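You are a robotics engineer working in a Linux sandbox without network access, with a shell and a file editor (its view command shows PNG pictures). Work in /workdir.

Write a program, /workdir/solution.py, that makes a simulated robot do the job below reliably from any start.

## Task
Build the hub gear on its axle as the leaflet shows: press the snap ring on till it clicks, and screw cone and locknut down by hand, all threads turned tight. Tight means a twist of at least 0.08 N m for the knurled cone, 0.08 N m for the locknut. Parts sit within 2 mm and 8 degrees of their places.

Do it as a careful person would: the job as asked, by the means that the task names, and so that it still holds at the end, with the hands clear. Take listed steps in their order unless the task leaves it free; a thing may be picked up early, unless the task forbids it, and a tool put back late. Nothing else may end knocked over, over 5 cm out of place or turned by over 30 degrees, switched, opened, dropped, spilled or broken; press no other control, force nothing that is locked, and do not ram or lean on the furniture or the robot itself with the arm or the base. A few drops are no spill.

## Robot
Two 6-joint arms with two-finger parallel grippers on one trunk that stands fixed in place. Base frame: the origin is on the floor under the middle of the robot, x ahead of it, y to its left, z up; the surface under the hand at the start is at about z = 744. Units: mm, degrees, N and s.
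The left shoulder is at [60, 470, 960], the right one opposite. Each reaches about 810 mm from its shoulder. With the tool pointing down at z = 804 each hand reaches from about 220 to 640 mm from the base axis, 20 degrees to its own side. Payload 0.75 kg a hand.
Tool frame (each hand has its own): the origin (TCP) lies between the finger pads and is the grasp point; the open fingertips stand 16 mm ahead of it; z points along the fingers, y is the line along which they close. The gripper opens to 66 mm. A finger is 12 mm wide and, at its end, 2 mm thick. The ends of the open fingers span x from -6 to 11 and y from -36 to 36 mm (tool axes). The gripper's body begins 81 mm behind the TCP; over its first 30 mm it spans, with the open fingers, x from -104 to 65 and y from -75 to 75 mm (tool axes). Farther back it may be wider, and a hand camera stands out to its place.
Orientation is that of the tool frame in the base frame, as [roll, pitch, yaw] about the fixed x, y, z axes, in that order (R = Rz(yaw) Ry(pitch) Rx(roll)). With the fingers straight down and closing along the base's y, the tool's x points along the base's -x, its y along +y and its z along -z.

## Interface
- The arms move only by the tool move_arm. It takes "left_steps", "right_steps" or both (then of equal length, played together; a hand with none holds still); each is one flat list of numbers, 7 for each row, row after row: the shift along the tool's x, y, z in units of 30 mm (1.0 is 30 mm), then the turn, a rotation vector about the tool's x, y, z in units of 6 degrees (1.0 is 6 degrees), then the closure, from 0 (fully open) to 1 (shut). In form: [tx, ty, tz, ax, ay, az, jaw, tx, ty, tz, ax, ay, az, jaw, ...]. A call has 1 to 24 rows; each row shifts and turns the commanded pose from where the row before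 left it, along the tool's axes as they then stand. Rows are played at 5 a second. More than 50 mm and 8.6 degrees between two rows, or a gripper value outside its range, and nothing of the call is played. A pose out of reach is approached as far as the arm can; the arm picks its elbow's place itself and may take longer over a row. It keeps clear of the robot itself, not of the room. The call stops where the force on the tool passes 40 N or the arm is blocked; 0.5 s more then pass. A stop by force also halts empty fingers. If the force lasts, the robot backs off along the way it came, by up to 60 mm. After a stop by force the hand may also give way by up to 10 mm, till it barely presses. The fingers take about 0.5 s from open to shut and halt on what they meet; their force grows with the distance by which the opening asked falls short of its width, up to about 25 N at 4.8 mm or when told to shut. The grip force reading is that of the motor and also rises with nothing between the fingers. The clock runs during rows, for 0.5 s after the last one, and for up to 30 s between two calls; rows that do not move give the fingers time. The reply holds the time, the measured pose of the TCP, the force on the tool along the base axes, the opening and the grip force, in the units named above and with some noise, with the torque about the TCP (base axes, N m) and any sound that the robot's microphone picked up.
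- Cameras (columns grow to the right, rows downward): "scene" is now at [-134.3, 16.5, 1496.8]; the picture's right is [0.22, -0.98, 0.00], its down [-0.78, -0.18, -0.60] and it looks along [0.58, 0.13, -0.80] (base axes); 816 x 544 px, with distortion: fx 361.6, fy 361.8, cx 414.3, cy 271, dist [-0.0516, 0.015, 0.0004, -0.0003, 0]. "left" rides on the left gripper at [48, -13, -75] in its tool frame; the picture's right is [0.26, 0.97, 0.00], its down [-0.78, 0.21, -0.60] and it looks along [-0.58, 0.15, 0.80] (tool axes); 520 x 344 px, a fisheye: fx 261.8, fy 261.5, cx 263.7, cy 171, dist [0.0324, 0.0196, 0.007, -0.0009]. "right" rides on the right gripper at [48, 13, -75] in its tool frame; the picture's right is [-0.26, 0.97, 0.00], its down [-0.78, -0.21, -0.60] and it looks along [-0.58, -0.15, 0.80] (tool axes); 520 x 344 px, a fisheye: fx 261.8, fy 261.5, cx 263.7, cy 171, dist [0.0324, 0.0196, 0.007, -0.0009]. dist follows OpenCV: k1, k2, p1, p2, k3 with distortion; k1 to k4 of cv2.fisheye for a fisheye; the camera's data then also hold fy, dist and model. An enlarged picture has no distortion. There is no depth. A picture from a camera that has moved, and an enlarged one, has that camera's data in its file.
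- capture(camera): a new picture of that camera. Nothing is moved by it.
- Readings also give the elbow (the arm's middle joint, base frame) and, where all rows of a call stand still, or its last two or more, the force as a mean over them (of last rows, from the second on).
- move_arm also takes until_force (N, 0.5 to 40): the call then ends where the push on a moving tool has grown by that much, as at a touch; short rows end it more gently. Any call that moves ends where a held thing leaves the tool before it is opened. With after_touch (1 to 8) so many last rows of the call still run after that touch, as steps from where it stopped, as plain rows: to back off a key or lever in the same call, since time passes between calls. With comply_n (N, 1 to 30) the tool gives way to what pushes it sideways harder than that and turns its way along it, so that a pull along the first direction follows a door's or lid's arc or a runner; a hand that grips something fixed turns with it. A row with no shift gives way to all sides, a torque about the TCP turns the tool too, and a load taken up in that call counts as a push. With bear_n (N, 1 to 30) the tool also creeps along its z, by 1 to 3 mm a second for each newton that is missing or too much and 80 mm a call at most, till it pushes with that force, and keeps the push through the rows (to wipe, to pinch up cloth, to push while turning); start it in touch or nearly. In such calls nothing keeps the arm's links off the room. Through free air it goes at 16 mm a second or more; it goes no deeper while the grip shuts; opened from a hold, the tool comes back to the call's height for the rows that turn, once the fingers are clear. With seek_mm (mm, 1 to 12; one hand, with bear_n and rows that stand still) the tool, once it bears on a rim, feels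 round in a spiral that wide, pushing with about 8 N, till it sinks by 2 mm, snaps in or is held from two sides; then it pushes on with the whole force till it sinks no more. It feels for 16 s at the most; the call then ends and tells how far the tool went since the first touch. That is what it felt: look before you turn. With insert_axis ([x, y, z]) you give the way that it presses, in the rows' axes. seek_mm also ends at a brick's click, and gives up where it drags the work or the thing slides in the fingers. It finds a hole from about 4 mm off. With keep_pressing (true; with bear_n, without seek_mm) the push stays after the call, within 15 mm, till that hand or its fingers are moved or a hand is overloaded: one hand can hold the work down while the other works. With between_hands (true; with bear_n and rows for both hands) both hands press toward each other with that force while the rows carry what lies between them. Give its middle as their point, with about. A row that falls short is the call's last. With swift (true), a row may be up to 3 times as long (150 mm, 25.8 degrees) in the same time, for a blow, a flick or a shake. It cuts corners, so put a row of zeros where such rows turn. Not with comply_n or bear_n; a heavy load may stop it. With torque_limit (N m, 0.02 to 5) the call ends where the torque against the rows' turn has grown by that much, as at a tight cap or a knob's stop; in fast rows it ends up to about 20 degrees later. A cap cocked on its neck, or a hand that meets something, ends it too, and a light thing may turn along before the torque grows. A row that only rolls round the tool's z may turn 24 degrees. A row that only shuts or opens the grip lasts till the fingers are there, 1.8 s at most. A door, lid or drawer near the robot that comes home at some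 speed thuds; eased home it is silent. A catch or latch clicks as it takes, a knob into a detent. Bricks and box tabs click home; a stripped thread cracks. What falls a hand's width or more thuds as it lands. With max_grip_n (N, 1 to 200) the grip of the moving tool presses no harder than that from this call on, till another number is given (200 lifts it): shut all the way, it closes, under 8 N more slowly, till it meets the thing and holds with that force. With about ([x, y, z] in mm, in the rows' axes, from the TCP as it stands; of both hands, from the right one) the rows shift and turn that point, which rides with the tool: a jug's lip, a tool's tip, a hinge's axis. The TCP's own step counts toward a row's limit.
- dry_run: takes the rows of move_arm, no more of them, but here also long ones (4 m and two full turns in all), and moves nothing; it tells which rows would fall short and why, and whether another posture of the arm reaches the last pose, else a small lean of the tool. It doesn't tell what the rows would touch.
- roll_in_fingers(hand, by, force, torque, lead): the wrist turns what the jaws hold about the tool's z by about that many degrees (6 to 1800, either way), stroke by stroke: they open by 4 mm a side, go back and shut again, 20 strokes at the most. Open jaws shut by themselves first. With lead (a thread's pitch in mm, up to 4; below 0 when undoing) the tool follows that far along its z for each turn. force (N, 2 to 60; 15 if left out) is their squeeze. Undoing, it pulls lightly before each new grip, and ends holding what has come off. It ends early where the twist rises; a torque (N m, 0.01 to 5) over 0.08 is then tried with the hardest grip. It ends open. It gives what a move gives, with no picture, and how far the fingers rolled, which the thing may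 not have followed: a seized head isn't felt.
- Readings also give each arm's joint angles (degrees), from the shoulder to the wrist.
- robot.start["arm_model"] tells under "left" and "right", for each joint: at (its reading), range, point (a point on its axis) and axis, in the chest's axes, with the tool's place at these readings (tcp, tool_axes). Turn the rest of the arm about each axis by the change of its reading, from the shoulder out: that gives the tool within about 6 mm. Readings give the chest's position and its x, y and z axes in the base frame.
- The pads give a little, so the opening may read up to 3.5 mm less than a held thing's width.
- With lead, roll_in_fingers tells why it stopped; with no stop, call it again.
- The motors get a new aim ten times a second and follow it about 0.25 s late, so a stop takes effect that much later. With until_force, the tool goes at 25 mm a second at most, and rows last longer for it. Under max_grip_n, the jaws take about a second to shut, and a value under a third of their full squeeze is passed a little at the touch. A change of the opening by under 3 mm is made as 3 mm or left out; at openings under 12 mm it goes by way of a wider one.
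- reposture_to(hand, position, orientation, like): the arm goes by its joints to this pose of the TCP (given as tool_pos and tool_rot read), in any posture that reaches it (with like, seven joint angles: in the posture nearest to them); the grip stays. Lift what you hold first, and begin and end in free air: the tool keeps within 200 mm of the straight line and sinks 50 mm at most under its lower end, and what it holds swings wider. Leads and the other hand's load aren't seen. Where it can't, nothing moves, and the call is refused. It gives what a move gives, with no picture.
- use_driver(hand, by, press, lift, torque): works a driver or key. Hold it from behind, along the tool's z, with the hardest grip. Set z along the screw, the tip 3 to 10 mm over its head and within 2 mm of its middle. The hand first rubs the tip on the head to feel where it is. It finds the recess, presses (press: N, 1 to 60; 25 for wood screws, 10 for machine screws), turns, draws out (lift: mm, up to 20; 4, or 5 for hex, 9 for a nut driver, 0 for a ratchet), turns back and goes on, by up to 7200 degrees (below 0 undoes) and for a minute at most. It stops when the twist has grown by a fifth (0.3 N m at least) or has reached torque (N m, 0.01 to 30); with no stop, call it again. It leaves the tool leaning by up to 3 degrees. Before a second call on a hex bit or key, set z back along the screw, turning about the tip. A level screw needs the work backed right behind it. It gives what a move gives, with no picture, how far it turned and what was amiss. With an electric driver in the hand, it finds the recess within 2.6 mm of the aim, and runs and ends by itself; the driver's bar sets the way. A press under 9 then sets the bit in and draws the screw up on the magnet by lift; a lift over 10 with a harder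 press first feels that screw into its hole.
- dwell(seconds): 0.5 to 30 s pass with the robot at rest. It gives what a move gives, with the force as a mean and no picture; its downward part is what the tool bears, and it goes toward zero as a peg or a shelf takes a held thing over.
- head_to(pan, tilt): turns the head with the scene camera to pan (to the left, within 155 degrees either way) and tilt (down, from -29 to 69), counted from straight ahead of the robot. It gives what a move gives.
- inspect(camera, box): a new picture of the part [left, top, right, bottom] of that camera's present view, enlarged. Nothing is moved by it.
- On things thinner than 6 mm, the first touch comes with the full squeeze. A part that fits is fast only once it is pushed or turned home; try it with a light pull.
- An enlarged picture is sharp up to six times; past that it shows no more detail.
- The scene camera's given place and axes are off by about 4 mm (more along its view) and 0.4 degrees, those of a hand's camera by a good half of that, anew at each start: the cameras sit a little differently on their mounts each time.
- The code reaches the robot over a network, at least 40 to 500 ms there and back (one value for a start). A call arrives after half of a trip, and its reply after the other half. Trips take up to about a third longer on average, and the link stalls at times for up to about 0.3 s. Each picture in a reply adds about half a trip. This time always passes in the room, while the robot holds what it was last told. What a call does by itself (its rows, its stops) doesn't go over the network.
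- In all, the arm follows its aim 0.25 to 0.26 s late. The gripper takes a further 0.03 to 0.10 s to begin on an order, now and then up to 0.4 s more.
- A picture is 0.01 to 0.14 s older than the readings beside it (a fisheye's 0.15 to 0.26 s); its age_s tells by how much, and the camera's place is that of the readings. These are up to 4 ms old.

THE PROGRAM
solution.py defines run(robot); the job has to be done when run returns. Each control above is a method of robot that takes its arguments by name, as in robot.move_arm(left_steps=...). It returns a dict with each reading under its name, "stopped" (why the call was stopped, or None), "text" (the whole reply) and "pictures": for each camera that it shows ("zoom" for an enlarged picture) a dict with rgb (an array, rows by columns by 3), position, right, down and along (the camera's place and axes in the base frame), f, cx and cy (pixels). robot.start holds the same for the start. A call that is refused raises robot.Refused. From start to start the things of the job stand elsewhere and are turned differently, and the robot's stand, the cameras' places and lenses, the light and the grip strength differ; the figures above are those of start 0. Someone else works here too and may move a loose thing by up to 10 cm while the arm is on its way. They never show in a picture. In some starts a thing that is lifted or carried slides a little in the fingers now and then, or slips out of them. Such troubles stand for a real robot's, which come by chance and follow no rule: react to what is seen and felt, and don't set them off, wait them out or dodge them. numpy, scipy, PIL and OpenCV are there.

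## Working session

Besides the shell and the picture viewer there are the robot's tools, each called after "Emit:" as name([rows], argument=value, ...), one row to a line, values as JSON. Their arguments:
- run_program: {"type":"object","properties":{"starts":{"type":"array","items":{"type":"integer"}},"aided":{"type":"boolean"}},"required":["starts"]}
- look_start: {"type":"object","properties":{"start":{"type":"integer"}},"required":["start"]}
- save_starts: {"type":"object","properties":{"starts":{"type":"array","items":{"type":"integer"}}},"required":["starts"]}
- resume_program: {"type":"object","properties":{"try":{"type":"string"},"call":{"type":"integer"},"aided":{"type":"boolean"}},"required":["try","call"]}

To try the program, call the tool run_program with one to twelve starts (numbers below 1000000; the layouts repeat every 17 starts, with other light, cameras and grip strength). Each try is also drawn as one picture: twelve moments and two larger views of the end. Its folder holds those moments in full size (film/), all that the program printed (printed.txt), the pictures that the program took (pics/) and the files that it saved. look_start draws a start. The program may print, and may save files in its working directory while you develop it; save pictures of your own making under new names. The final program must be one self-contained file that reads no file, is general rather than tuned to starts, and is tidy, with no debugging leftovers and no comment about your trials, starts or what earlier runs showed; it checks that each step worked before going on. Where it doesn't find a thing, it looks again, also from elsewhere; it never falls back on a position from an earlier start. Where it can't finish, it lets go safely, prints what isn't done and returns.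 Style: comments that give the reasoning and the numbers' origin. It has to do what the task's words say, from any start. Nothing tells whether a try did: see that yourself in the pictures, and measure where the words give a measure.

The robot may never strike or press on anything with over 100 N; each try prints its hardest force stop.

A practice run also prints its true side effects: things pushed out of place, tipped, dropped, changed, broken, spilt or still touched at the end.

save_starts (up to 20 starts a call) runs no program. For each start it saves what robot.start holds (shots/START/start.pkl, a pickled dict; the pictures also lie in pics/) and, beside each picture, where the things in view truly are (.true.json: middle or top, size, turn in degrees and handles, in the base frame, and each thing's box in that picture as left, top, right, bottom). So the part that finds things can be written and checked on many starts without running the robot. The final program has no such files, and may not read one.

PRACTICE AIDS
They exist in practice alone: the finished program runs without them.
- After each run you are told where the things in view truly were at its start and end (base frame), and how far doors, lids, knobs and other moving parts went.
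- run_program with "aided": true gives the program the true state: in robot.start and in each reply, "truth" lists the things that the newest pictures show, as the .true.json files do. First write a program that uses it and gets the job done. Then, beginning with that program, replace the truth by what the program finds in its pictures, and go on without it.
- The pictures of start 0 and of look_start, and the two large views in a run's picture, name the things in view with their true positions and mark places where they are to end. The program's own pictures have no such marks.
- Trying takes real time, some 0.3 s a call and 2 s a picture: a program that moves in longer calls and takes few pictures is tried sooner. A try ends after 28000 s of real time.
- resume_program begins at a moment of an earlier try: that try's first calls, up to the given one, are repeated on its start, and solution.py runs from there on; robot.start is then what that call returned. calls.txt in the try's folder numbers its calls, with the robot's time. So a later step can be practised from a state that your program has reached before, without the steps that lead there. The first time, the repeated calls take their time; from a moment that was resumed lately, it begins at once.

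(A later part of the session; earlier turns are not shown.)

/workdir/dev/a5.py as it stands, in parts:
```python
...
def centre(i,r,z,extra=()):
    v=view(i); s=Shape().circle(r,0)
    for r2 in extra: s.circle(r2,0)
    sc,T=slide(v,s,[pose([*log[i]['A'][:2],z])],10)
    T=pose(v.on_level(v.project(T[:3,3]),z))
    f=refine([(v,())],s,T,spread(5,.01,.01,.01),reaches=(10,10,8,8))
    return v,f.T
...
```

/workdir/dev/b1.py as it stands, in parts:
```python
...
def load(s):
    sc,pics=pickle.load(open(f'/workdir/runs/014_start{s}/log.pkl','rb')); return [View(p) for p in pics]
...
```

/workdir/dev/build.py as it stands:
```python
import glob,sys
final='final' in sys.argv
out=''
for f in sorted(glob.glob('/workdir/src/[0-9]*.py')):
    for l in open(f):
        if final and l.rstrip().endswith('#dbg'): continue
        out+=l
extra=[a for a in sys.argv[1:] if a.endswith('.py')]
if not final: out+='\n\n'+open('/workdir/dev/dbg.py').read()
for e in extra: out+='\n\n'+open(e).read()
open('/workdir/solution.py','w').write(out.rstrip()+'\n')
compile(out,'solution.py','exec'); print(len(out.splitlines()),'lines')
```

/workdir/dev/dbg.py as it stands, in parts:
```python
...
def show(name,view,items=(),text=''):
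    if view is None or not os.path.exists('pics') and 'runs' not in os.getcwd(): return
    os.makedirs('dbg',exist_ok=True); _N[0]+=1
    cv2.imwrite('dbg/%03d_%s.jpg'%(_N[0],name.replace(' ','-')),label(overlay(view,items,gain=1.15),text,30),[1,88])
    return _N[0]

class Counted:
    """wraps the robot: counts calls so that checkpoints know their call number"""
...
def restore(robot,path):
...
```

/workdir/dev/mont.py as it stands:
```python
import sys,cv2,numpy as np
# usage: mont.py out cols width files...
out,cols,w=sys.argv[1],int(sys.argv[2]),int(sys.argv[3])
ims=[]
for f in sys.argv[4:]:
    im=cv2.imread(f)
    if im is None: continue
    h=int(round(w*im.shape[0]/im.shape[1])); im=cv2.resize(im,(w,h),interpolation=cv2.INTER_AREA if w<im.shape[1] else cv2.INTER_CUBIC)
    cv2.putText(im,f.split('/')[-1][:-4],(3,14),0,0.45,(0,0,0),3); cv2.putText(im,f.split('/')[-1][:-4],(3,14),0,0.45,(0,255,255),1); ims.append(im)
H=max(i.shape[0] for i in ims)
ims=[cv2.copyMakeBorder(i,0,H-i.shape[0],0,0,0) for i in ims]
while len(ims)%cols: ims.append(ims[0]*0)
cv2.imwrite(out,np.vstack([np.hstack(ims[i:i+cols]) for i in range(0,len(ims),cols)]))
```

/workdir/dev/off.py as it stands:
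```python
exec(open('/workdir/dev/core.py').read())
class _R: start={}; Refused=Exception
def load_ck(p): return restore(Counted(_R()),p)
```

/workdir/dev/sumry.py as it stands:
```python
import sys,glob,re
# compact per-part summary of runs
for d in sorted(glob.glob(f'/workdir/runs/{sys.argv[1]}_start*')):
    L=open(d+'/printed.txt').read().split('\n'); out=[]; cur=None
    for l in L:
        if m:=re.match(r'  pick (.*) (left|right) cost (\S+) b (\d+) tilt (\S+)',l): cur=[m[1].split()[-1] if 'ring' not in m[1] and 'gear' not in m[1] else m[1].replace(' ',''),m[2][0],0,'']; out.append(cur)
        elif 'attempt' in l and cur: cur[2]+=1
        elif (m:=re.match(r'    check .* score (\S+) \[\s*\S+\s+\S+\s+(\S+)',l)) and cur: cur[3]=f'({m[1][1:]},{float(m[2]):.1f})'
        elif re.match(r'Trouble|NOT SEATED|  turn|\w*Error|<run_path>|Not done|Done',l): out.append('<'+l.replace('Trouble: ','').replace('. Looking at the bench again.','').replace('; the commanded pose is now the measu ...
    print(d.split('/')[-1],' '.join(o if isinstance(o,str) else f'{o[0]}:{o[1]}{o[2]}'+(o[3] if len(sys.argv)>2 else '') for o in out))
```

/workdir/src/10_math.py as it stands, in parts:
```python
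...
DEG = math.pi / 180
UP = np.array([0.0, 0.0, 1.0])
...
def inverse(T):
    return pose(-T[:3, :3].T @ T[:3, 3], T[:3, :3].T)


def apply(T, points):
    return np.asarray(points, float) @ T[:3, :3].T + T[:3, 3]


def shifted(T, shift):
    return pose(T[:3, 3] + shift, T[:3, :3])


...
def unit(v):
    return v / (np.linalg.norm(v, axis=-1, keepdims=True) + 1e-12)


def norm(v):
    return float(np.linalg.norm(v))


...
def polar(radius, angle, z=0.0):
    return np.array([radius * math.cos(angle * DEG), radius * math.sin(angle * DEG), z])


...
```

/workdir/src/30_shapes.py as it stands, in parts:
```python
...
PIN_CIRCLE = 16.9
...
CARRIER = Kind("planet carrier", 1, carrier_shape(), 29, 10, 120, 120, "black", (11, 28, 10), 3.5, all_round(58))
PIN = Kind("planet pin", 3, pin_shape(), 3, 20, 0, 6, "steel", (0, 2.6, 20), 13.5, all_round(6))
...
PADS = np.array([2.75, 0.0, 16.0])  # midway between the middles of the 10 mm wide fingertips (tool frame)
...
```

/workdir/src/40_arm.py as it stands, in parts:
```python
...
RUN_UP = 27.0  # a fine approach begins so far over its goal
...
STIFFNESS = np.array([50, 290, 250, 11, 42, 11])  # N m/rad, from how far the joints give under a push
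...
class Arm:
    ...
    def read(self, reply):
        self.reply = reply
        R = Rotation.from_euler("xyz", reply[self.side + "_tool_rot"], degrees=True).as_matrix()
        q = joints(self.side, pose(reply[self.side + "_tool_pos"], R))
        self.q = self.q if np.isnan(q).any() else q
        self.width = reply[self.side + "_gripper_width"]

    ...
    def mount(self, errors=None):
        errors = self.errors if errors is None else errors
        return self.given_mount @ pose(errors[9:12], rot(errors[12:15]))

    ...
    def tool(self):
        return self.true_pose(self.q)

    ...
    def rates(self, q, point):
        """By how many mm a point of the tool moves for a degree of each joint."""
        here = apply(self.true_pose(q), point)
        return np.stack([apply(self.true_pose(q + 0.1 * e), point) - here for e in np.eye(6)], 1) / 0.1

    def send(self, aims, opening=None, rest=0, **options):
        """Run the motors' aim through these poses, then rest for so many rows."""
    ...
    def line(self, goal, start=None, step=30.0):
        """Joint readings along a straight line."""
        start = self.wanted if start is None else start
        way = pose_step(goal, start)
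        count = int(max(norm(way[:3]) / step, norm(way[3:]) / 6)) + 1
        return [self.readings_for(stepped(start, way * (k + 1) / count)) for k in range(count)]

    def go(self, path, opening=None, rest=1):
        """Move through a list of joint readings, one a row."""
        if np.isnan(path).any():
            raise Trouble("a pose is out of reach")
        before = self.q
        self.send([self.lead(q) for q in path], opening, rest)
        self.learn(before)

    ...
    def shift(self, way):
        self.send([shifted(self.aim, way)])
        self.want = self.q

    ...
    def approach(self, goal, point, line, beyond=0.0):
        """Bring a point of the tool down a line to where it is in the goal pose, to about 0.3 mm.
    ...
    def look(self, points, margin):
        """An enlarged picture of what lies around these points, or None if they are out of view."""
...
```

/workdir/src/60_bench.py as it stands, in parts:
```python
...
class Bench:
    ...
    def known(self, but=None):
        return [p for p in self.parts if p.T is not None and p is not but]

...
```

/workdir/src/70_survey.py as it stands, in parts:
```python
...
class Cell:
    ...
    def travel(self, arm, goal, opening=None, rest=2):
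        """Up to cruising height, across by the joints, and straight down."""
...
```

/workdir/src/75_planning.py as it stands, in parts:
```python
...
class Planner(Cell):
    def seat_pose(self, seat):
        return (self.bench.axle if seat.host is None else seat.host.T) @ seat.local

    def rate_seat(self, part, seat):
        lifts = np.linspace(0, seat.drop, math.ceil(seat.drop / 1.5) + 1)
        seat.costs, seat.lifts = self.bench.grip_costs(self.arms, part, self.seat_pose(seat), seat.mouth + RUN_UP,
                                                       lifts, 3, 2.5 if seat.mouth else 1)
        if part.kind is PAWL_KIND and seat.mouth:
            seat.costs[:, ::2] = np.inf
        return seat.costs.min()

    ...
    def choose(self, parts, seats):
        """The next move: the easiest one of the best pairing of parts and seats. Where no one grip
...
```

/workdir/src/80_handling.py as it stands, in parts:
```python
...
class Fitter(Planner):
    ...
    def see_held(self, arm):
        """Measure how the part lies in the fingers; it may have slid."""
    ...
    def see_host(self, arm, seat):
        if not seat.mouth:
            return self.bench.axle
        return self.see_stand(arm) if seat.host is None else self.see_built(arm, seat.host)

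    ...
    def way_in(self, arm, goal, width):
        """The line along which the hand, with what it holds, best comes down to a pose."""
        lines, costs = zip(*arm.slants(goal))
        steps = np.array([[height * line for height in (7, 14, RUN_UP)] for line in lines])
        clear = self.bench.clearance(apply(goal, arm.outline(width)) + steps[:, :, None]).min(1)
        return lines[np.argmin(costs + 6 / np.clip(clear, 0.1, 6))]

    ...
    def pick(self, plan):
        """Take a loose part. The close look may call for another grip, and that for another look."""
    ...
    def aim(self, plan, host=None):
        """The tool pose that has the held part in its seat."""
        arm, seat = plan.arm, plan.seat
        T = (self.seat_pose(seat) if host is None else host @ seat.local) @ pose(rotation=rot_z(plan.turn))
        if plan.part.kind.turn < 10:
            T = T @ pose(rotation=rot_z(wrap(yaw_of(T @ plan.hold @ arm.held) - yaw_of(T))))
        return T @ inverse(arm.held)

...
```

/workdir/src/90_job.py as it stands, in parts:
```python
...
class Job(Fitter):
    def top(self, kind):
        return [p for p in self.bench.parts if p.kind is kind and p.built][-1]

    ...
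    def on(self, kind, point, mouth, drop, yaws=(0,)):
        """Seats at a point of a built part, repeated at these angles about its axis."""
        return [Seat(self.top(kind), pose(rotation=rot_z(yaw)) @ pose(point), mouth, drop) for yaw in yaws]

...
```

View /workdir/m0.jpg

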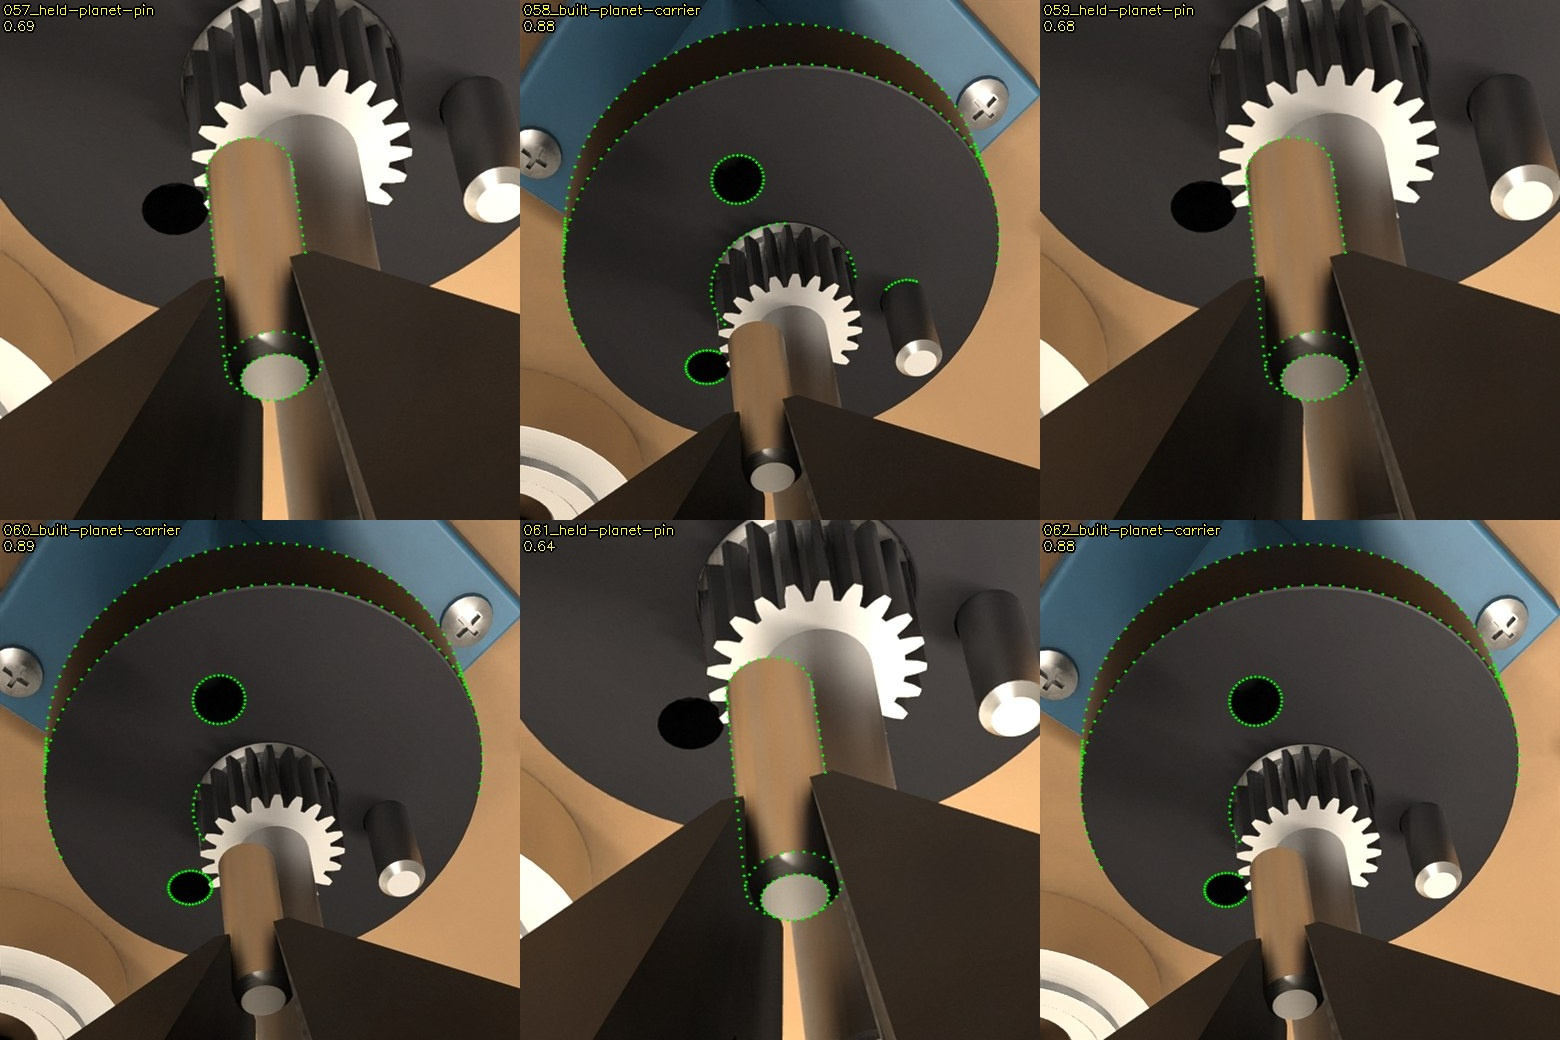

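```bash
cd /workdir && cat >> dev/dbg.py <<'EOF'
_print=print
def print(*a,**k):
    """dev builds: indented lines go to log.txt only"""
    if os.path.exists('pics') or 'runs' in os.getcwd():
        with open('log.txt','a') as f: _print(*a,**k,file=f)
        if not (a and isinstance(a[0],str) and a[0].startswith(('Trouble','Not','Done','RESULT'))): return
    _print(*a,**k)
EOF
sed -i "s#/printed.txt'#/log.txt'#" dev/sumry.py
cat > dev/x30.py <<'EOF'
def run(robot):
    robot=Counted(robot); job=restore(robot,'/workdir/runs/029_start0/ck/03.pkl')
    carrier=job.top(CARRIER)
    used=[p.seat for p in job.bench.parts if p.kind is PIN and p.built]
    seats=[s for s in job.on(CARRIER,[0,PIN_CIRCLE,3],7,3,(0,120,240)) if all(norm(s.local-u.local)>1 for u in used)]
    parts=[p for p in job.bench.known() if p.kind is PIN and not p.built]
    for s in seats: job.rate_seat(parts[0],s)
    plan=job.pick(job.choose(parts,seats)); arm,seat=plan.arm,plan.seat
    away=4*unit((job.seat_pose(seat)-job.bench.axle)[:3,3]*[1,1,0])
    job.travel(arm,shifted(job.aim(plan),(seat.mouth+RUN_UP)*UP+away))
    rng=np.random.default_rng(1); res=[]
    for trial in range(90):
        S=trial%3
        job.see_held(arm); host=job.see_host(arm,seat)
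        goal,point=job.aim(plan,host),arm.held[:3,3]
        axes=np.array([polar(1,arm.q[0]),polar(1,arm.q[0]+90),UP])
        off=np.append(rng.uniform([-2.2,-1.3],[1.3,1.3]),0)@axes
        entry=shifted(goal,seat.mouth*UP)
        arm.approach(shifted(entry,off),point,job.way_in(arm,entry,arm.width),0.0)
        at=lambda: apply(arm.tool,point)-apply(entry,point)
        J=arm.rates(arm.q,point); C=J@np.diag(1/STIFFNESS)@J.T/DEG**2/1000
        tr=[axes@at()]; free=at(); land=at()*[1,1,0]
        def to(p):
            nonlocal free
            arm.shift(p-free); free=p; tr.append(axes@at()); return tr[-1][2]<-1.8
        if S==0:
            for z in (-2.5,-4.5,-6.5):
                if to(land+z*UP): break
        elif S==1:
            if not to(land-1.2*UP):
                for f in (1.5,3,5):
                    if to(land+C@(-f*UP)): break
        else:
            if not to(land-2.5*UP):
                for f in ((1.5,0,-2.5),(-2,0,-3.5),(0,0,-5)):
                    if to(land+C@(np.array(f)@axes)): break
        res.append((S,np.array(tr),axes@C@axes.T,arm.reply[arm.side+'_ft_force']))
        print('TRIAL',S,*[t.round(1) for t in tr])
        pickle.dump(res,open('res.pkl','wb'))
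        arm.go([arm.q]+arm.line(shifted(goal,(seat.mouth+RUN_UP)*UP),arm.tool,6),rest=2)
EOF
python3 dev/build.py dev/x30.py
```

```text
1923 lines
```

Emit:
resume_program(try="029_start0", call=144)

```text
start 0: the program crashed; ended at 1000 s after 940 calls; force stops 1, the hardest at 45 N; side effects: planet pin is still touched; picture: runs/030_start0/film.png
truly, at the start (base frame, mm): ball cage middle [253.0, 239.0, 747.0], turned -91.0 degrees; ball cage middle [238.0, 179.0, 747.0], turned -112.0 degrees; planet carrier middle [360.0, 188.0, 753.0], turned -90.0 degrees; planet pin middle [277.0, -48.0, 754.0], turned -105.0 degrees; planet gear middle [222.0, 102.0, 753.0], turned -90.0 degrees; planet pin middle [360.0, -78.0, 754.0], turned -37.0 degrees; planet gear middle [238.0, 68.0, 749.0], turned -84.0 degrees; planet pin middle [361.0, 133.0, 754.0], turned 157.0 degrees; planet gear middle [236.0, -52.0, 749.0], turned -104.0 degrees; gear ring middle [452.0, 230.0, 755.0], turned -98.0 degrees; pawl middle [327.0, 36.0, 750.0], turned 143.0 degrees; pawl middle [331.0, -78.0, 750.0], turned -73.0 degrees; bronze clutch middle [286.0, 95.0, 752.0], turned -105.0 degrees; ball ring middle [477.0, 79.0, 753.0], turned -89.0 degrees; sprocket driver middle [369.0, -22.0, 755.0], turned -86.0 degrees; dust ring middle [442.0, -95.0, 753.0], turned -90.0 degrees
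truly, at the end (base frame, mm): ball cage middle [253.0, 239.0, 747.0], turned -91.0 degrees; ball cage middle [382.0, 70.0, 776.0], turned 58.0 degrees; planet carrier middle [382.0, 70.0, 784.0], turned -175.0 degrees; planet pin middle [367.0, 77.0, 792.0], turned -68.0 degrees; planet gear middle [222.0, 102.0, 753.0], turned -90.0 degrees; planet pin middle [379.0, 57.0, 825.0], turned 46.0 degrees; planet gear middle [238.0, 68.0, 749.0], turned -84.0 degrees; planet pin middle [361.0, 133.0, 754.0], turned 157.0 degrees; planet gear middle [236.0, -52.0, 749.0], turned -104.0 degrees; gear ring middle [452.0, 230.0, 755.0], turned -98.0 degrees; pawl middle [327.0, 36.0, 750.0], turned 143.0 degrees; pawl middle [331.0, -78.0, 750.0], turned -73.0 degrees; bronze clutch middle [286.0, 95.0, 752.0], turned -105.0 degrees; ball ring middle [477.0, 79.0, 753.0], turned -89.0 degrees; sprocket driver middle [369.0, -22.0, 755.0], turned -86.0 degrees; dust ring middle [442.0, -95.0, 753.0], turned -90.0 degrees
Traceback (most recent call last):
  File "solution.py", line 1902, in run
    arm.approach(shifted(entry,off),point,job.way_in(arm,entry,arm.width),0.0)
    ~~~~~~~~~~~~^^^^^^^^^^^^^^^^^^^^^^^^^^^^^^^^^^^^^^^^^^^^^^^^^^^^^^^^^^^^^^
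  File "solution.py", line 850, in approach
    self.shift((max(lower, 0) - height) * line + min(lower, 0) * UP - step)
    ~~~~~~~~~~^^^^^^^^^^^^^^^^^^^^^^^^^^^^^^^^^^^^^^^^^^^^^^^^^^^^^^^^^^^^^
  File "solution.py", line 815, in shift
    self.send([shifted(self.aim, way)])
    ~~~~~~~~~^^^^^^^^^^^^^^^^^^^^^^^^^^
  File "solution.py", line 769, in send
    raise Trouble(f"the {self.side} arm was stopped: {self.reply['stopped']}")
<run_path>.Trouble: the right arm was stopped: stopped in row 1 (right hand): the force on the tool passed its limit at 45 N (the readings are from after the stop); the commanded pose is now the measured one
```

```bash
cd /workdir && grep TRIAL runs/030_start0/log.txt | cut -c1-200 | sort -s -k2,2 | head -80; tail -8 runs/030_start0/log.txt | cut -c1-250; tail -5 runs/030_start0/calls.txt | cut -c1-400
```

```text
TRIAL 0 [-0.2  2.2  0.8] [1.  1.4 0.3] [1.3 1.3 0.3] [2.5 1.3 0.3]
TRIAL 0 [1.8 0.5 1.8] [2.7 0.4 0.1] [ 2.9  0.4 -0. ] [ 3.   0.5 -0. ]
TRIAL 0 [-1.1  1.3 -0.3] [-1.   0.9 -1. ] [-1.5  0.9 -4. ]
TRIAL 0 [-1.8  0.4 -1. ] [-1.7  0.2 -2.3]
TRIAL 0 [ 1.8  1.1 -0.1] [ 2.6  1.  -0.1] [ 2.9  1.1 -0. ] [ 3.  1. -0.]
TRIAL 0 [-0.1 -1.   0.3] [ 0.8 -1.   0.1] [ 1.2 -1.  -0. ] [ 2.2 -1.1 -0. ]
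TRIAL 0 [-2.   1.   0.3] [-1.9  0.8 -1.4] [-2.   0.7 -3.3]
TRIAL 0 [ 1.5 -0.7  2.8] [ 1.8 -0.7 -0.5] [ 1.9 -0.7 -0.5] [ 2.  -0.8 -0.6]
TRIAL 0 [-1.4  1.5  0.3] [-1.6  0.8 -3.3]
TRIAL 0 [-1.7 -0.4 -0.1] [-1.  -0.2 -0.7] [-0.8 -0.1 -1. ] [-1.5 -0.  -6.8]
TRIAL 0 [-1.4  0.5  0.7] [-1.7  0.4 -2.6]
TRIAL 0 [-1.   0.1  0.4] [-1.3  0.2 -1.1] [-1.7  0.1 -4. ]
TRIAL 0 [ 1.  -0.3  0.7] [ 1.3 -0.4 -1.3] [ 1.4 -0.4 -1.4] [ 1.5 -0.4 -1.5]
TRIAL 0 [1.3 1.7 1.3] [ 2.   1.7 -0.1] [ 2.7  1.7 -0.1] [ 3.3  1.3 -0.4]
TRIAL 0 [ 0.4 -1.1 -0.1] [ 1.5 -1.2 -0.3] [ 1.5 -1.2 -0.4] [ 1.7 -1.2 -0.4]
TRIAL 0 [-0.  -0.5  0.5] [ 0.5 -0.6 -0. ] [ 1.7 -0.8 -0.1] [ 2.  -0.7 -0.1]
TRIAL 0 [-1.7 -0.1  0.8] [-0.6 -0.2 -0.2] [-0.3 -0.1 -0.3] [ 0.4 -0.1 -0.2]
TRIAL 0 [ 1.   0.2 -0.2] [ 1.5  0.2 -0.2] [ 2.4  0.2 -0.1] [ 2.6  0.3 -0.2]
TRIAL 0 [1.7 0.8 0.9] [2.3 1.4 0.4] [2.3 1.4 0.3] [2.5 1.5 0.2]
TRIAL 0 [ 0.7 -0.6  0.3] [ 0.7 -0.6 -0.2] [ 0.9 -0.9 -0.4] [ 0.9 -0.9 -0.4]
TRIAL 0 [0.4 0.5 0.8] [ 1.1  0.5 -0.4] [ 1.7  0.6 -0.7] [ 1.7  0.6 -0.7]
TRIAL 0 [-2.1 -0.6 -0.2] [-1.1 -0.7  0. ] [-0.4 -0.8  0. ] [ 0.3 -0.7 -0.2]
TRIAL 0 [1.2 0.7 0.5] [1.7 0.8 0.1] [1.7 0.8 0. ] [1.7 0.8 0. ]
TRIAL 0 [ 0.  -0.2  0.3] [ 0.2 -0.2 -0.4] [ 0.6 -0.2 -0.5] [ 0.8 -0.1 -0.5]
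TRIAL 0 [-0.5  1.6 -0.3] [-0.   1.7 -0.5] [ 0.7  1.5 -0.3] [ 1.8  1.5 -0.6]
TRIAL 1 [-1.9  2.1 -0.4] [-2.1  1.2 -1.3] [-2.   1.  -3.3]
TRIAL 1 [-0.7  0.3  0.2] [-0.8  0.3 -0.3] [-1.4  0.4 -3. ]
TRIAL 1 [-1.6  1.   0.4] [-1.3  1.  -0.9] [-2.   0.9 -4.8]
TRIAL 1 [ 0.1 -0.4 -0.2] [ 0.6 -0.5 -0.2] [ 1.7 -0.5 -0.4] [ 1.8 -0.5 -0.5] [ 1.7 -0.4 -0.6]
TRIAL 1 [-0.  -0.2  0.2] [ 0.3 -0.4 -0.6] [ 1.2 -0.5 -0.7] [ 1.2 -0.5 -0.8] [ 0.8 -0.5 -0.9]
TRIAL 1 [-0.2  0.7 -0. ] [-0.1  0.6 -0.2] [ 0.5  0.6 -0.4] [ 0.6  0.7 -0.4] [ 0.2  0.7 -0.5]
TRIAL 1 [-0.8 -1.3 -0. ] [ 0.2 -1.4 -0.4] [ 0.5 -1.5 -0.5] [ 0.5 -1.4 -0.6] [ 0.4 -1.4 -0.7]
TRIAL 1 [1.3 0.2 1. ] [1.6 0.3 0.1] [ 2.   0.3 -0. ] [ 2.1  0.2 -0. ] [ 2.2  0.3 -0. ]
TRIAL 1 [0.6 0.6 0.6] [0.8 0.6 0.2] [1.5 0.7 0. ] [1.6 0.7 0. ] [ 1.6  0.7 -0.1]
TRIAL 1 [1.  1.7 0.4] [1.1 1.6 0.3] [2.  1.6 0.2] [2.2 1.5 0.2] [2.  1.5 0. ]
TRIAL 1 [ 0.3  0.5 -0. ] [ 0.8  0.4 -0.1] [ 1.   0.3 -0.2] [ 1.   0.3 -0.3] [ 0.9  0.3 -0.4]
TRIAL 1 [0.3 3.1 0.1] [ 0.9  2.9 -0. ] [ 2.1  3.2 -0.3] [ 2.2  3.1 -0.3] [ 2.   3.1 -0.4]
TRIAL 1 [-0.2 -0.8  1. ] [ 0.  -1.  -0.7] [ 0.7 -1.  -0.9] [ 1. -1. -1.] [ 0.8 -1.1 -1.1]
TRIAL 1 [-0.4 -1.1  0.1] [ 0.  -1.4 -0.3] [ 0.8 -1.5 -0.3] [ 0.9 -1.5 -0.4] [ 0.9 -1.6 -0.5]
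TRIAL 1 [ 1.1 -0.9  0.2] [ 1.5 -0.9  0.2] [ 1.9 -1.   0. ] [ 1.8 -0.9  0. ] [ 1.7 -1.  -0. ]
TRIAL 1 [-0.7 -1.2 -0.1] [-0.3 -1.2 -0.1] [ 0.  -1.3 -0.2] [-0.  -1.4 -0.4] [-0.1 -1.4 -0.5]
TRIAL 1 [-0.7  0.1  0.2] [-0.5  0.1 -0.1] [-0.3  0.  -0.5] [-0.2  0.  -0.6] [-0.2 -0.3 -0.7]
TRIAL 1 [ 0.9 -0.2  0.5] [ 1.1 -0.2 -0.3] [ 1.5 -0.2 -0.5] [ 1.5 -0.2 -0.6] [ 1.5 -0.2 -0.6]
TRIAL 1 [-1.3 -0.5  0.2] [-0.7 -0.6  0.1] [-0.2 -0.9 -0.5] [-0.3 -1.  -0.5] [-0.7 -1.  -0.4]
TRIAL 1 [-1.4  1.1 -0.4] [-1.4  1.1 -0.5] [-0.7  1.  -0.7] [-0.6  1.  -0.7] [-0.9  0.9 -0.9]
TRIAL 1 [-0.1  0.7  0. ] [0.2 0.7 0. ] [ 0.9  0.5 -0.2] [ 1.   0.5 -0.2] [ 0.7  0.2 -0.2]
TRIAL 1 [-2.  -0.5 -0.1] [-1.8 -0.7 -0.2] [-0.7 -0.9 -0.3] [-0.8 -0.8 -0.3] [-1.3 -1.  -0.5]
TRIAL 1 [-0.1  0.9  0.5] [ 0.1  0.9 -0.3] [ 0.5  0.9 -0.4] [ 0.5  0.8 -0.5] [ 0.5  0.7 -0.5]
TRIAL 1 [-1.5  0.4  0.8] [-1.4  0.4 -0.4] [-1.1  0.3 -0.7] [-1.2  0.3 -0.8] [-1.2  0.2 -0.7]
TRIAL 1 [-1.7  0.9 -0.5] [-1.4  0.9 -0.5] [-0.9  0.8 -0.7] [-0.9  0.8 -0.8] [-1.1  0.6 -0.9]
TRIAL 2 [-1.   0.1 -0.5] [-1.6  0.4 -2.5]
TRIAL 2 [0.6 0.6 0.8] [ 0.9  0.4 -0.1] [ 1.3  0.4 -0.1] [ 1.6  0.3 -0.3] [ 1.5  0.2 -0.3]
TRIAL 2 [-2.3  0.7 -0.1] [-1.7  0.3 -2.6]
TRIAL 2 [-0.4  1.7  0.1] [0.4 1.6 0. ] [ 0.8  1.5 -0.1] [ 0.7  1.7 -0.3] [ 0.5  1.7 -0.3]
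TRIAL 2 [-3.   1.8 -0.2] [-1.7  1.9 -0.3] [-2.3  0.4 -3.4]
TRIAL 2 [-0.7  1.6  0.2] [-0.2  1.6  0. ] [0.4 1.3 0. ] [-0.3  1.4 -0.3] [-0.5  1.3 -0.3]
TRIAL 2 [0.6 1.9 0.3] [1.8 1.7 0.1] [ 2.3  1.6 -0. ] [ 1.1  1.7 -0.3] [ 0.7  1.7 -0.3]
TRIAL 2 [-0.6  0.8  0.4] [-0.6  0.7 -0.1] [-0.7  0.6 -0.3] [-2.8  0.7 -7.2]
TRIAL 2 [-1.2  1.4  0.3] [-1.9  0.6 -3.1]
TRIAL 2 [0.8 0.9 0.3] [ 1.6  0.4 -0. ] [ 1.8  0.4 -0. ] [ 1.3  0.5 -0.2] [ 1.   0.4 -0.3]
TRIAL 2 [ 0.9 -0.8  0.4] [ 1.2 -0.9 -0.1] [ 1.5 -1.1 -0.2] [ 1.5 -0.8 -0.4] [ 1.3 -0.8 -0.3]
TRIAL 2 [-2.2 -0.6  0.4] [-1.2 -0.4 -0.6] [-1.3 -0.3 -0.8] [-3.1  0.1 -7.5]
TRIAL 2 [0.4 1.6 0.3] [1.  1.2 0.2] [1.4 1.1 0.1] [ 0.8  1.4 -0.3] [ 0.6  1.4 -0.3]
TRIAL 2 [-0.2 -1.6  0.4] [ 0.9 -1.6  0.3] [ 1.3 -1.6  0.2] [ 0.8 -1.6 -0.3] [-0.2 -1.7 -0.5]
TRIAL 2 [-1.1 -1.5  0.4] [-0.1 -1.5  0.2] [ 0.4 -1.6  0.1] [-0.2 -1.7 -0.4] [-0.4 -1.7 -0.4]
TRIAL 2 [-0.7  0.1  0. ] [ 0.1  0.1 -0.1] [ 0.5  0.1 -0.3] [-0.8 -0.2 -0.4] [-1.3 -0.2 -0.5]
TRIAL 2 [-0.5 -0.2 -0. ] [ 0.1 -0.3 -0. ] [ 0.2 -0.3 -0.1] [ 0.3 -0.4 -0.4] [-0.  -0.4 -0.3]
TRIAL 2 [ 0.3 -0.5  1.2] [ 1.3 -0.7  0.1] [ 1.5 -0.7  0.1] [ 0.7 -0.6 -0.4] [ 0.5 -0.6 -0.4]
TRIAL 2 [-1.   0.3  0.1] [-0.3  0.1 -0. ] [-0.3  0.1 -0.1] [-0.8  0.2 -0.5] [-1.   0.2 -0.5]
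TRIAL 2 [ 0.5 -0.1  0.3] [ 1.1 -0.1 -0.2] [ 1.2 -0.2 -0.3] [ 0.8 -0.3 -0.4] [ 0.2 -0.3 -0.2]
TRIAL 2 [-0.9 -0.1  0.2] [ 0.1 -0.4  0. ] [ 0.3 -0.4  0. ] [ 0.1 -0.5 -0.3] [-0.1 -0.4 -0.3]
TRIAL 2 [-1.8 -0.   0.6] [-0.7 -0.2 -0.3] [-0.6 -0.3 -0.4] [-1.4 -0.4 -0.7] [-2.2 -0.4 -0.8]
TRIAL 2 [-0.2  0.8 -0.3] [ 0.6  0.7 -0.4] [ 0.7  0.6 -0.1] [-0.   0.6 -0.5] [-1.1  0.5 -0.5]
TRIAL 2 [-0.9 -0.   0.7] [-0.7 -0.8 -0.2] [-0.5 -0.8 -0.2] [-1.2 -0.9 -0.4] [-1.7 -0.9 -0.4]
TRIAL 2 [ 0.5 -0.7  0.3] [ 0.5 -0.6 -0.3] [ 0.7 -0.7 -0.4] [-0.1 -0.8 -0.7] [-0.4 -0.8 -0.7]
left_tool_rot: [179.0, -0.2, 177.1]
left_ft_force: [-0.3, 0.1, 0.1]
left_torque: [0.04, 0.02, -0.03]
left_gripper_width: 13.9
left_finger_force: 0.0
left_joint angles: [9.4, -21.6, 0.0, 121.0, -1.0, 80.9, 6.6]
left_elbow: [6.0, 479.0, 1261.1]
righ
1080 996.6 s move_arm
1081 997.5 s move_arm
1082 998.3 s move_arm
1083 999.1 s move_arm
1084 1000.3 s move_arm
```

```bash
cd /workdir && python3 -c "
import json,glob
f=sorted(glob.glob('shots/0/**/*.true.json',recursive=True))[0]; print(f); j=json.load(open(f)); print(json.dumps(j)[:900])"; grep -E "held|built" runs/030_start0/log.txt | sed -n '1,12p;140,150p' | cut -c1-150
```

```text
shots/0/pics/000_left.true.json
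{"time_s": 0.0, "things": [{"name": "ball cage", "centre": [253.0, 239.0, 747.0], "size": [31.0, 31.0, 6.0], "yaw": -91.0, "tilt": 0, "foot_top_z": [744.0, 750.0], "box": [273, -68, 298, -44]}, {"name": "ball cage", "centre": [238.0, 179.0, 747.0], "size": [31.0, 31.0, 6.0], "yaw": -112.0, "tilt": 0, "foot_top_z": [744.0, 750.0], "box": [232, -91, 258, -67]}, {"name": "planet carrier", "centre": [360.0, 188.0, 753.0], "size": [58.0, 58.0, 10.0], "yaw": -90.0, "tilt": 0, "foot_top_z": [748.0, 758.0], "box": [201, -15, 247, 30]}, {"name": "planet pin", "centre": [277.0, -48.0, 754.0], "size": [6.0, 6.0, 20.0], "yaw": -105.0, "tilt": 0, "foot_top_z": [744.0, 764.0], "box": [72, -83, 91, -68]}, {"name": "planet gear", "centre": [222.0, 102.0, 753.0], "size": [16.0, 16.0, 10.0], "yaw": -90.0, "tilt": 0, "foot_top_z": [748.0, 758.0], "box": [180, -114, 200, -95]}, {"name": "planet pin", "centr
    held planet pin score 0.82 w 4.7 [ 0.77  0.57  0.13 -0.99  0.29  0.39]
    held planet pin score 0.72 w 4.7 [ 0.22 -0.06 -0.19  0.25  0.07 -0.15]
    built planet carrier share 0.94 [ 0.57 -0.35 -0.94 -0.39  0.24  0.77]
    held planet pin score 0.67 w 4.7 [-0.03 -0.1   0.04  0.31  0.   -0.16]
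    built planet carrier share 0.91 [ 1.   -0.18 -0.58 -0.4   0.2   0.8 ]
    held planet pin score 0.69 w 4.7 [-0.03 -0.04  0.03  0.17 -0.09 -0.02]
    built planet carrier share 0.91 [ 0.49 -0.35 -0.72 -0.36  0.23  0.59]
    held planet pin score 0.68 w 4.7 [ 0.03 -0.01 -0.09  0.06 -0.06 -0.03]
    built planet carrier share 0.88 [ 0.99 -0.15 -0.82 -0.4   0.23  0.79]
    held planet pin score 0.71 w 4.7 [-0.03 -0.01  0.09  0.01  0.08  0.03]
    built planet carrier share 0.87 [ 0.74  0.04 -0.62 -0.39  0.22  0.81]
    held planet pin score 0.72 w 4.7 [ 0.09  0.03 -0.09 -0.11  0.25  0.02]
    held planet pin score 0.76 w 4.7 [-0.38 -0.04  0.14  0.08 -1.04 -0.02]
    built planet carrier share 0.59 [ 0.62  0.2  -0.84 -0.39  0.33 13.97]
    held planet pin score 0.72 w 4.7 [ 0.09 -0.03 -0.1   0.13  0.19 -0.03]
    built planet carrier share 0.62 [ 0.64  0.54 -0.71 -0.4   0.3   5.89]
    held planet pin score 0.71 w 4.7 [ 0.02  0.04 -0.07 -0.13 -0.04  0.01]
    built planet carrier share 0.65 [ 0.79  0.33 -0.95 -0.42  0.36 14.  ]
    held planet pin score 0.77 w 4.7 [-0.28 -0.02  0.08  0.03 -0.79  0.02]
    built planet carrier share 0.68 [ 0.65  0.32 -0.73 -0.43  0.28 13.73]
    held planet pin score 0.69 w 4.7 [ 0.58  0.05 -0.19 -0.26  2.26 -0.12]
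    built planet carrier share 0.64 [ 0.87  0.75 -0.68 -0.41  0.3  13.77]
    held planet pin score 0.70 w 4.7 [ 0.08  0.01 -0.15  0.02  0.02  0.01]
```

```bash
cd /workdir && cat > dev/x31.py <<'EOF'
def run(robot):
    robot=Counted(robot); job=restore(robot,'/workdir/runs/029_start0/ck/03.pkl')
    carrier=job.top(CARRIER)
    used=[p.seat for p in job.bench.parts if p.kind is PIN and p.built]
    seats=[s for s in job.on(CARRIER,[0,PIN_CIRCLE,3],7,3,(0,120,240)) if all(norm(s.local-u.local)>1 for u in used)]
    parts=[p for p in job.bench.known() if p.kind is PIN and not p.built]
    for s in seats: job.rate_seat(parts[0],s)
    plan=job.pick(job.choose(parts,seats)); arm,seat=plan.arm,plan.seat
    away=4*unit((job.seat_pose(seat)-job.bench.axle)[:3,3]*[1,1,0])
    job.travel(arm,shifted(job.aim(plan),(seat.mouth+RUN_UP)*UP+away))
    res=[]
    def snap(name):
        arm.send([],rest=2)
        v=arm.look(apply(arm.tool@arm.held,[0,0,8]),16); w=arm.look(apply(carrier.T,[0,0,5]),34)
        for x in (v,w): x.arm=None
        res.append((name,v,w,arm.tool,arm.held.copy(),carrier.T.copy(),arm.q.copy(),arm.width,arm.mount()))
        show(name,v,[(PIN.shape,arm.tool@arm.held),(CARRIER.shape,carrier.T)])
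        pickle.dump([tuple((dict(f=a.f,cx=a.centre[0],cy=a.centre[1],rgb=a.rgb),a.camera) if isinstance(a,View) else a for a in r) for r in res],open('res.pkl','wb'))
    for off in (0,-1.7,-1.7,-1.7):
        job.see_held(arm); host=job.see_host(arm,seat); snap('hover')
        goal,point=job.aim(plan,host),arm.held[:3,3]
        axes=np.array([polar(1,arm.q[0]),polar(1,arm.q[0]+90),UP])
        entry=shifted(goal,seat.mouth*UP)
        arm.approach(shifted(entry,np.array([off,-off/3,0])@axes),point,job.way_in(arm,entry,arm.width),0.0)
        at=lambda: axes@(apply(arm.tool,point)-apply(entry,point))
        print('AT',at()); snap('landed')
        arm.shift(-3*UP); print('AT',at()); snap('pushed')
        if at()[2]<-2: break
        arm.go([arm.q]+arm.line(shifted(goal,(seat.mouth+RUN_UP)*UP),arm.tool,6),rest=2)
EOF
python3 dev/build.py dev/x31.py
```

```text
1912 lines
```

Emit:
resume_program(try="029_start0", call=144)

```text
start 0: the program ran to its end; ended at 256 s after 47 calls; force stops 0; side effects: planet pin is still touched; picture: runs/031_start0/film.png
truly, at the start (base frame, mm): ball cage middle [253.0, 239.0, 747.0], turned -91.0 degrees; ball cage middle [238.0, 179.0, 747.0], turned -112.0 degrees; planet carrier middle [360.0, 188.0, 753.0], turned -90.0 degrees; planet pin middle [277.0, -48.0, 754.0], turned -105.0 degrees; planet gear middle [222.0, 102.0, 753.0], turned -90.0 degrees; planet pin middle [360.0, -78.0, 754.0], turned -37.0 degrees; planet gear middle [238.0, 68.0, 749.0], turned -84.0 degrees; planet pin middle [361.0, 133.0, 754.0], turned 157.0 degrees; planet gear middle [236.0, -52.0, 749.0], turned -104.0 degrees; gear ring middle [452.0, 230.0, 755.0], turned -98.0 degrees; pawl middle [327.0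, 36.0, 750.0], turned 143.0 degrees; pawl middle [331.0, -78.0, 750.0], turned -73.0 degrees; bronze clutch middle [286.0, 95.0, 752.0], turned -105.0 degrees; ball ring middle [477.0, 79.0, 753.0], turned -89.0 degrees; sprocket driver middle [369.0, -22.0, 755.0], turned -86.0 degrees; dust ring middle [442.0, -95.0, 753.0], turned -90.0 degrees
truly, at the end (base frame, mm): ball cage middle [253.0, 239.0, 747.0], turned -91.0 degrees; planet carrier middle [382.0, 70.0, 784.0], turned 151.0 degrees; planet pin middle [373.0, 85.0, 792.0], turned -100.0 degrees; planet gear middle [222.0, 102.0, 753.0], turned -90.0 degrees; planet pin middle [374.0, 55.0, 796.0], turned 25.0 degrees; planet gear middle [238.0, 68.0, 749.0], turned -84.0 degrees; planet pin middle [361.0, 133.0, 754.0], turned 157.0 degrees; planet gear middle [236.0, -52.0, 749.0], turned -104.0 degrees; gear ring middle [452.0, 230.0, 755.0], turned -98.0 degrees; pawl middle [327.0, 36.0, 750.0], turned 143.0 degrees; pawl middle [331.0, -78.0, 750.0], turned -73.0 degrees; bronze clutch middle [286.0, 95.0, 752.0], turned -105.0 degrees; ball ring middle [477.0, 79.0, 753.0], turned -89.0 degrees; sprocket driver middle [369.0, -22.0, 755.0], turned -86.0 degrees; dust ring middle [442.0, -95.0, 753.0], turned -90.0 degrees; three-lug sprocket middle [488.0, 0.0, 755.0], turned -90.0 degrees
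```

```bash
cd /workdir && grep -E "AT|held|built" runs/031_start0/log.txt | cut -c1-150; python3 dev/mont.py m0.jpg 3 520 $(ls runs/031_start0/dbg/* | grep -E "hover|landed|pushed"|head -6)
```

```text
    held planet pin score 0.82 w 4.7 [ 0.52  0.1   0.43  0.75 -0.16 -0.38]
    held planet pin score 0.66 w 4.7 [ 0.17  0.05 -0.07 -0.14  0.13  0.04]
    built planet carrier share 0.93 [ 0.43 -0.21 -0.98 -0.39  0.24  0.75]
AT [-0.32 -0.25  0.37]
AT [ 1.44 -0.51  0.26]
    held planet pin score 0.69 w 4.7 [ 0.02  0.06 -0.05 -0.17 -0.02  0.14]
    built planet carrier share 0.92 [ 0.87  0.02 -0.7  -0.45  0.16  0.9 ]
AT [-1.65  0.45  0.62]
AT [-1.39  0.53 -2.68]
```

View /workdir/m0.jpg

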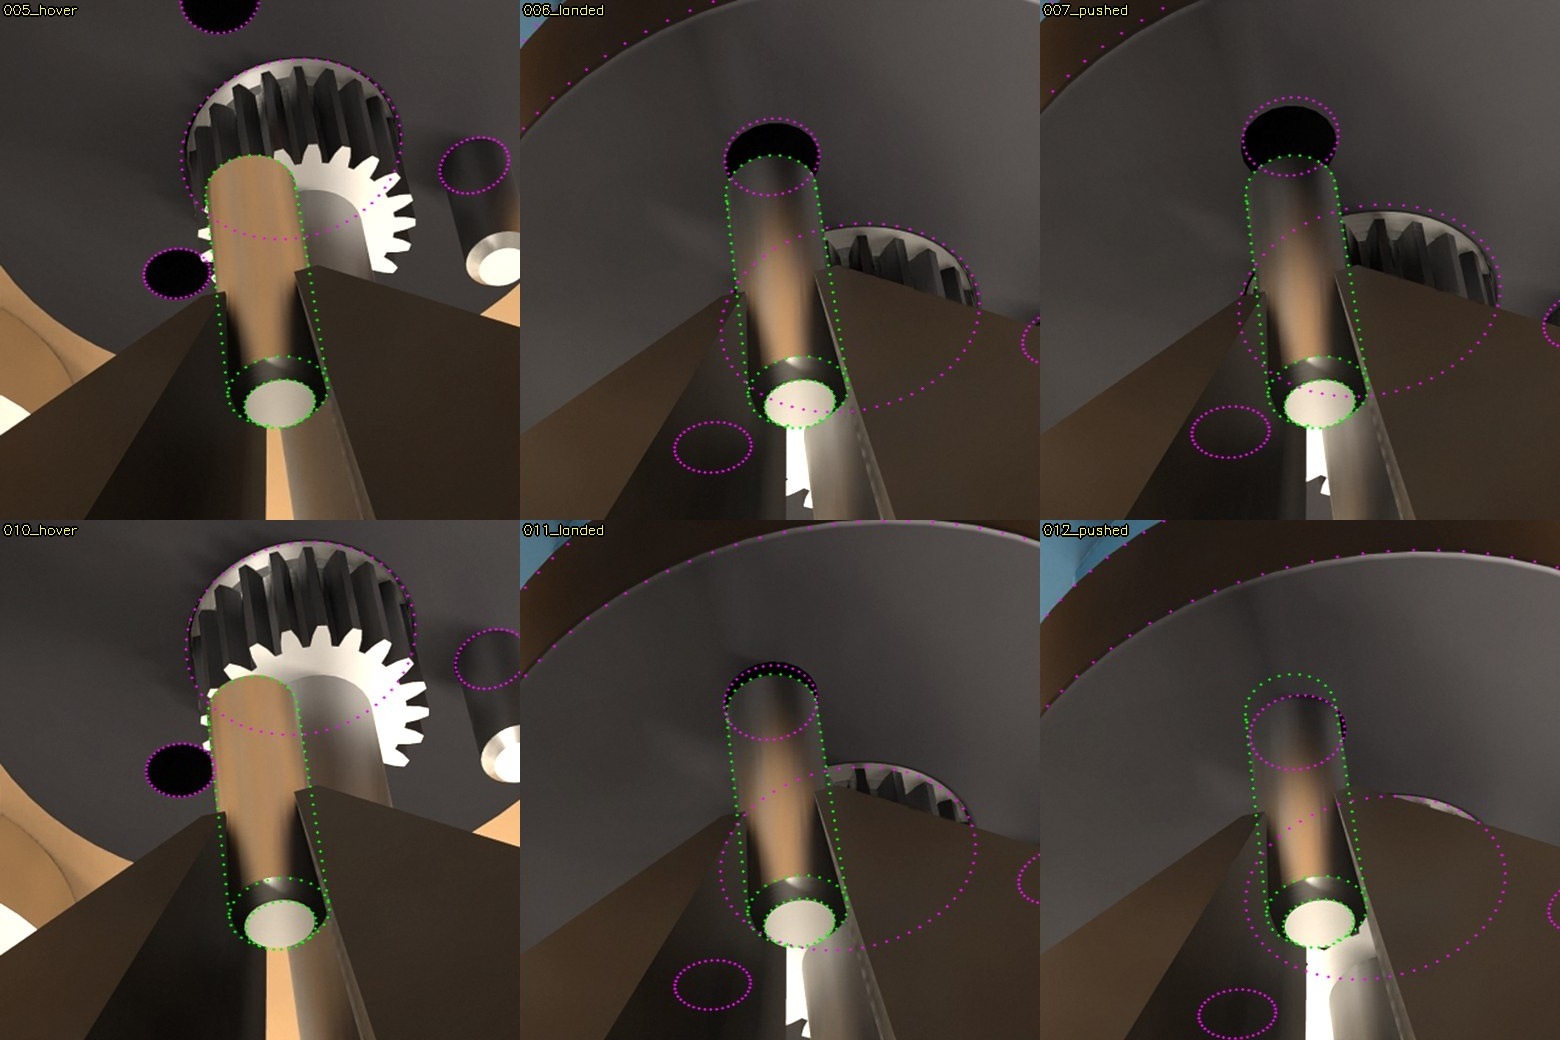

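```bash
cd /workdir && cat dev/core.py; cat > dev/a31.py <<'EOF'
exec(open('/workdir/dev/off.py').read())
res=pickle.load(open('/workdir/runs/031_start0/res.pkl','rb'))
for name,v,w,tool,held,cT,q,width,mount in res:
    axes=np.array([polar(1,q[0]),polar(1,q[0]+90),UP])
    P=tool@held
    holes=[apply(cT,polar(PIN_CIRCLE,90+120*k,10)) for k in range(3)]
    h=min(holes,key=lambda h:norm(h-P[:3,3]))
    print(name,'pin-hole',axes@(P[:3,3]-h),'pin axis',axes@P[:3,2],'q',q, 'pads in pin',apply(inverse(held),PADS))
EOF
python3 dev/a31.py
```

```text
import glob,os
for _f in sorted(glob.glob('/workdir/src/[0-9]*.py'))+['/workdir/dev/dbg.py']:
    exec(compile(open(_f).read(),_f,'exec'))
```

```bash
cd /workdir && cat log.txt; rm log.txt; sed -i "s/    if os.path.exists('pics') or 'runs' in os.getcwd():/    if os.getcwd()!='\/workdir':/" dev/dbg.py
```

```text
hover pin-hole [-4.47  1.02 27.58] pin axis [-0.   -0.01  1.  ] q [59.21 45.2  62.92  0.1  51.5   4.86] pads in pin [ 2.57 -0.59 14.14]
landed pin-hole [ 1.22 -0.66  0.76] pin axis [0.01 0.   1.  ] q [59.24 48.98 60.99 -0.52 50.1   4.59] pads in pin [ 2.57 -0.59 14.14]
pushed pin-hole [ 2.82 -1.11  0.76] pin axis [-0.  0.  1.] q [59.21 49.03 60.98 -0.54 49.66  4.49] pads in pin [ 2.57 -0.59 14.14]
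hover pin-hole [ 0.58 -0.74 25.47] pin axis [ 0.01 -0.01  1.  ] q [59.15 47.26 59.2  -0.3  53.95  4.45] pads in pin [ 2.61 -0.6  14.1 ]
landed pin-hole [-0.6   0.12  0.46] pin axis [ 0.01 -0.    1.  ] q [59.31 48.66 61.63 -0.62 49.77  4.59] pads in pin [ 2.61 -0.6  14.1 ]
pushed pin-hole [-0.54 -0.14 -2.71] pin axis [ 0.01 -0.    1.  ] q [59.28 48.98 61.63 -0.61 49.5   4.59] pads in pin [ 2.61 -0.6  14.1 ]
```

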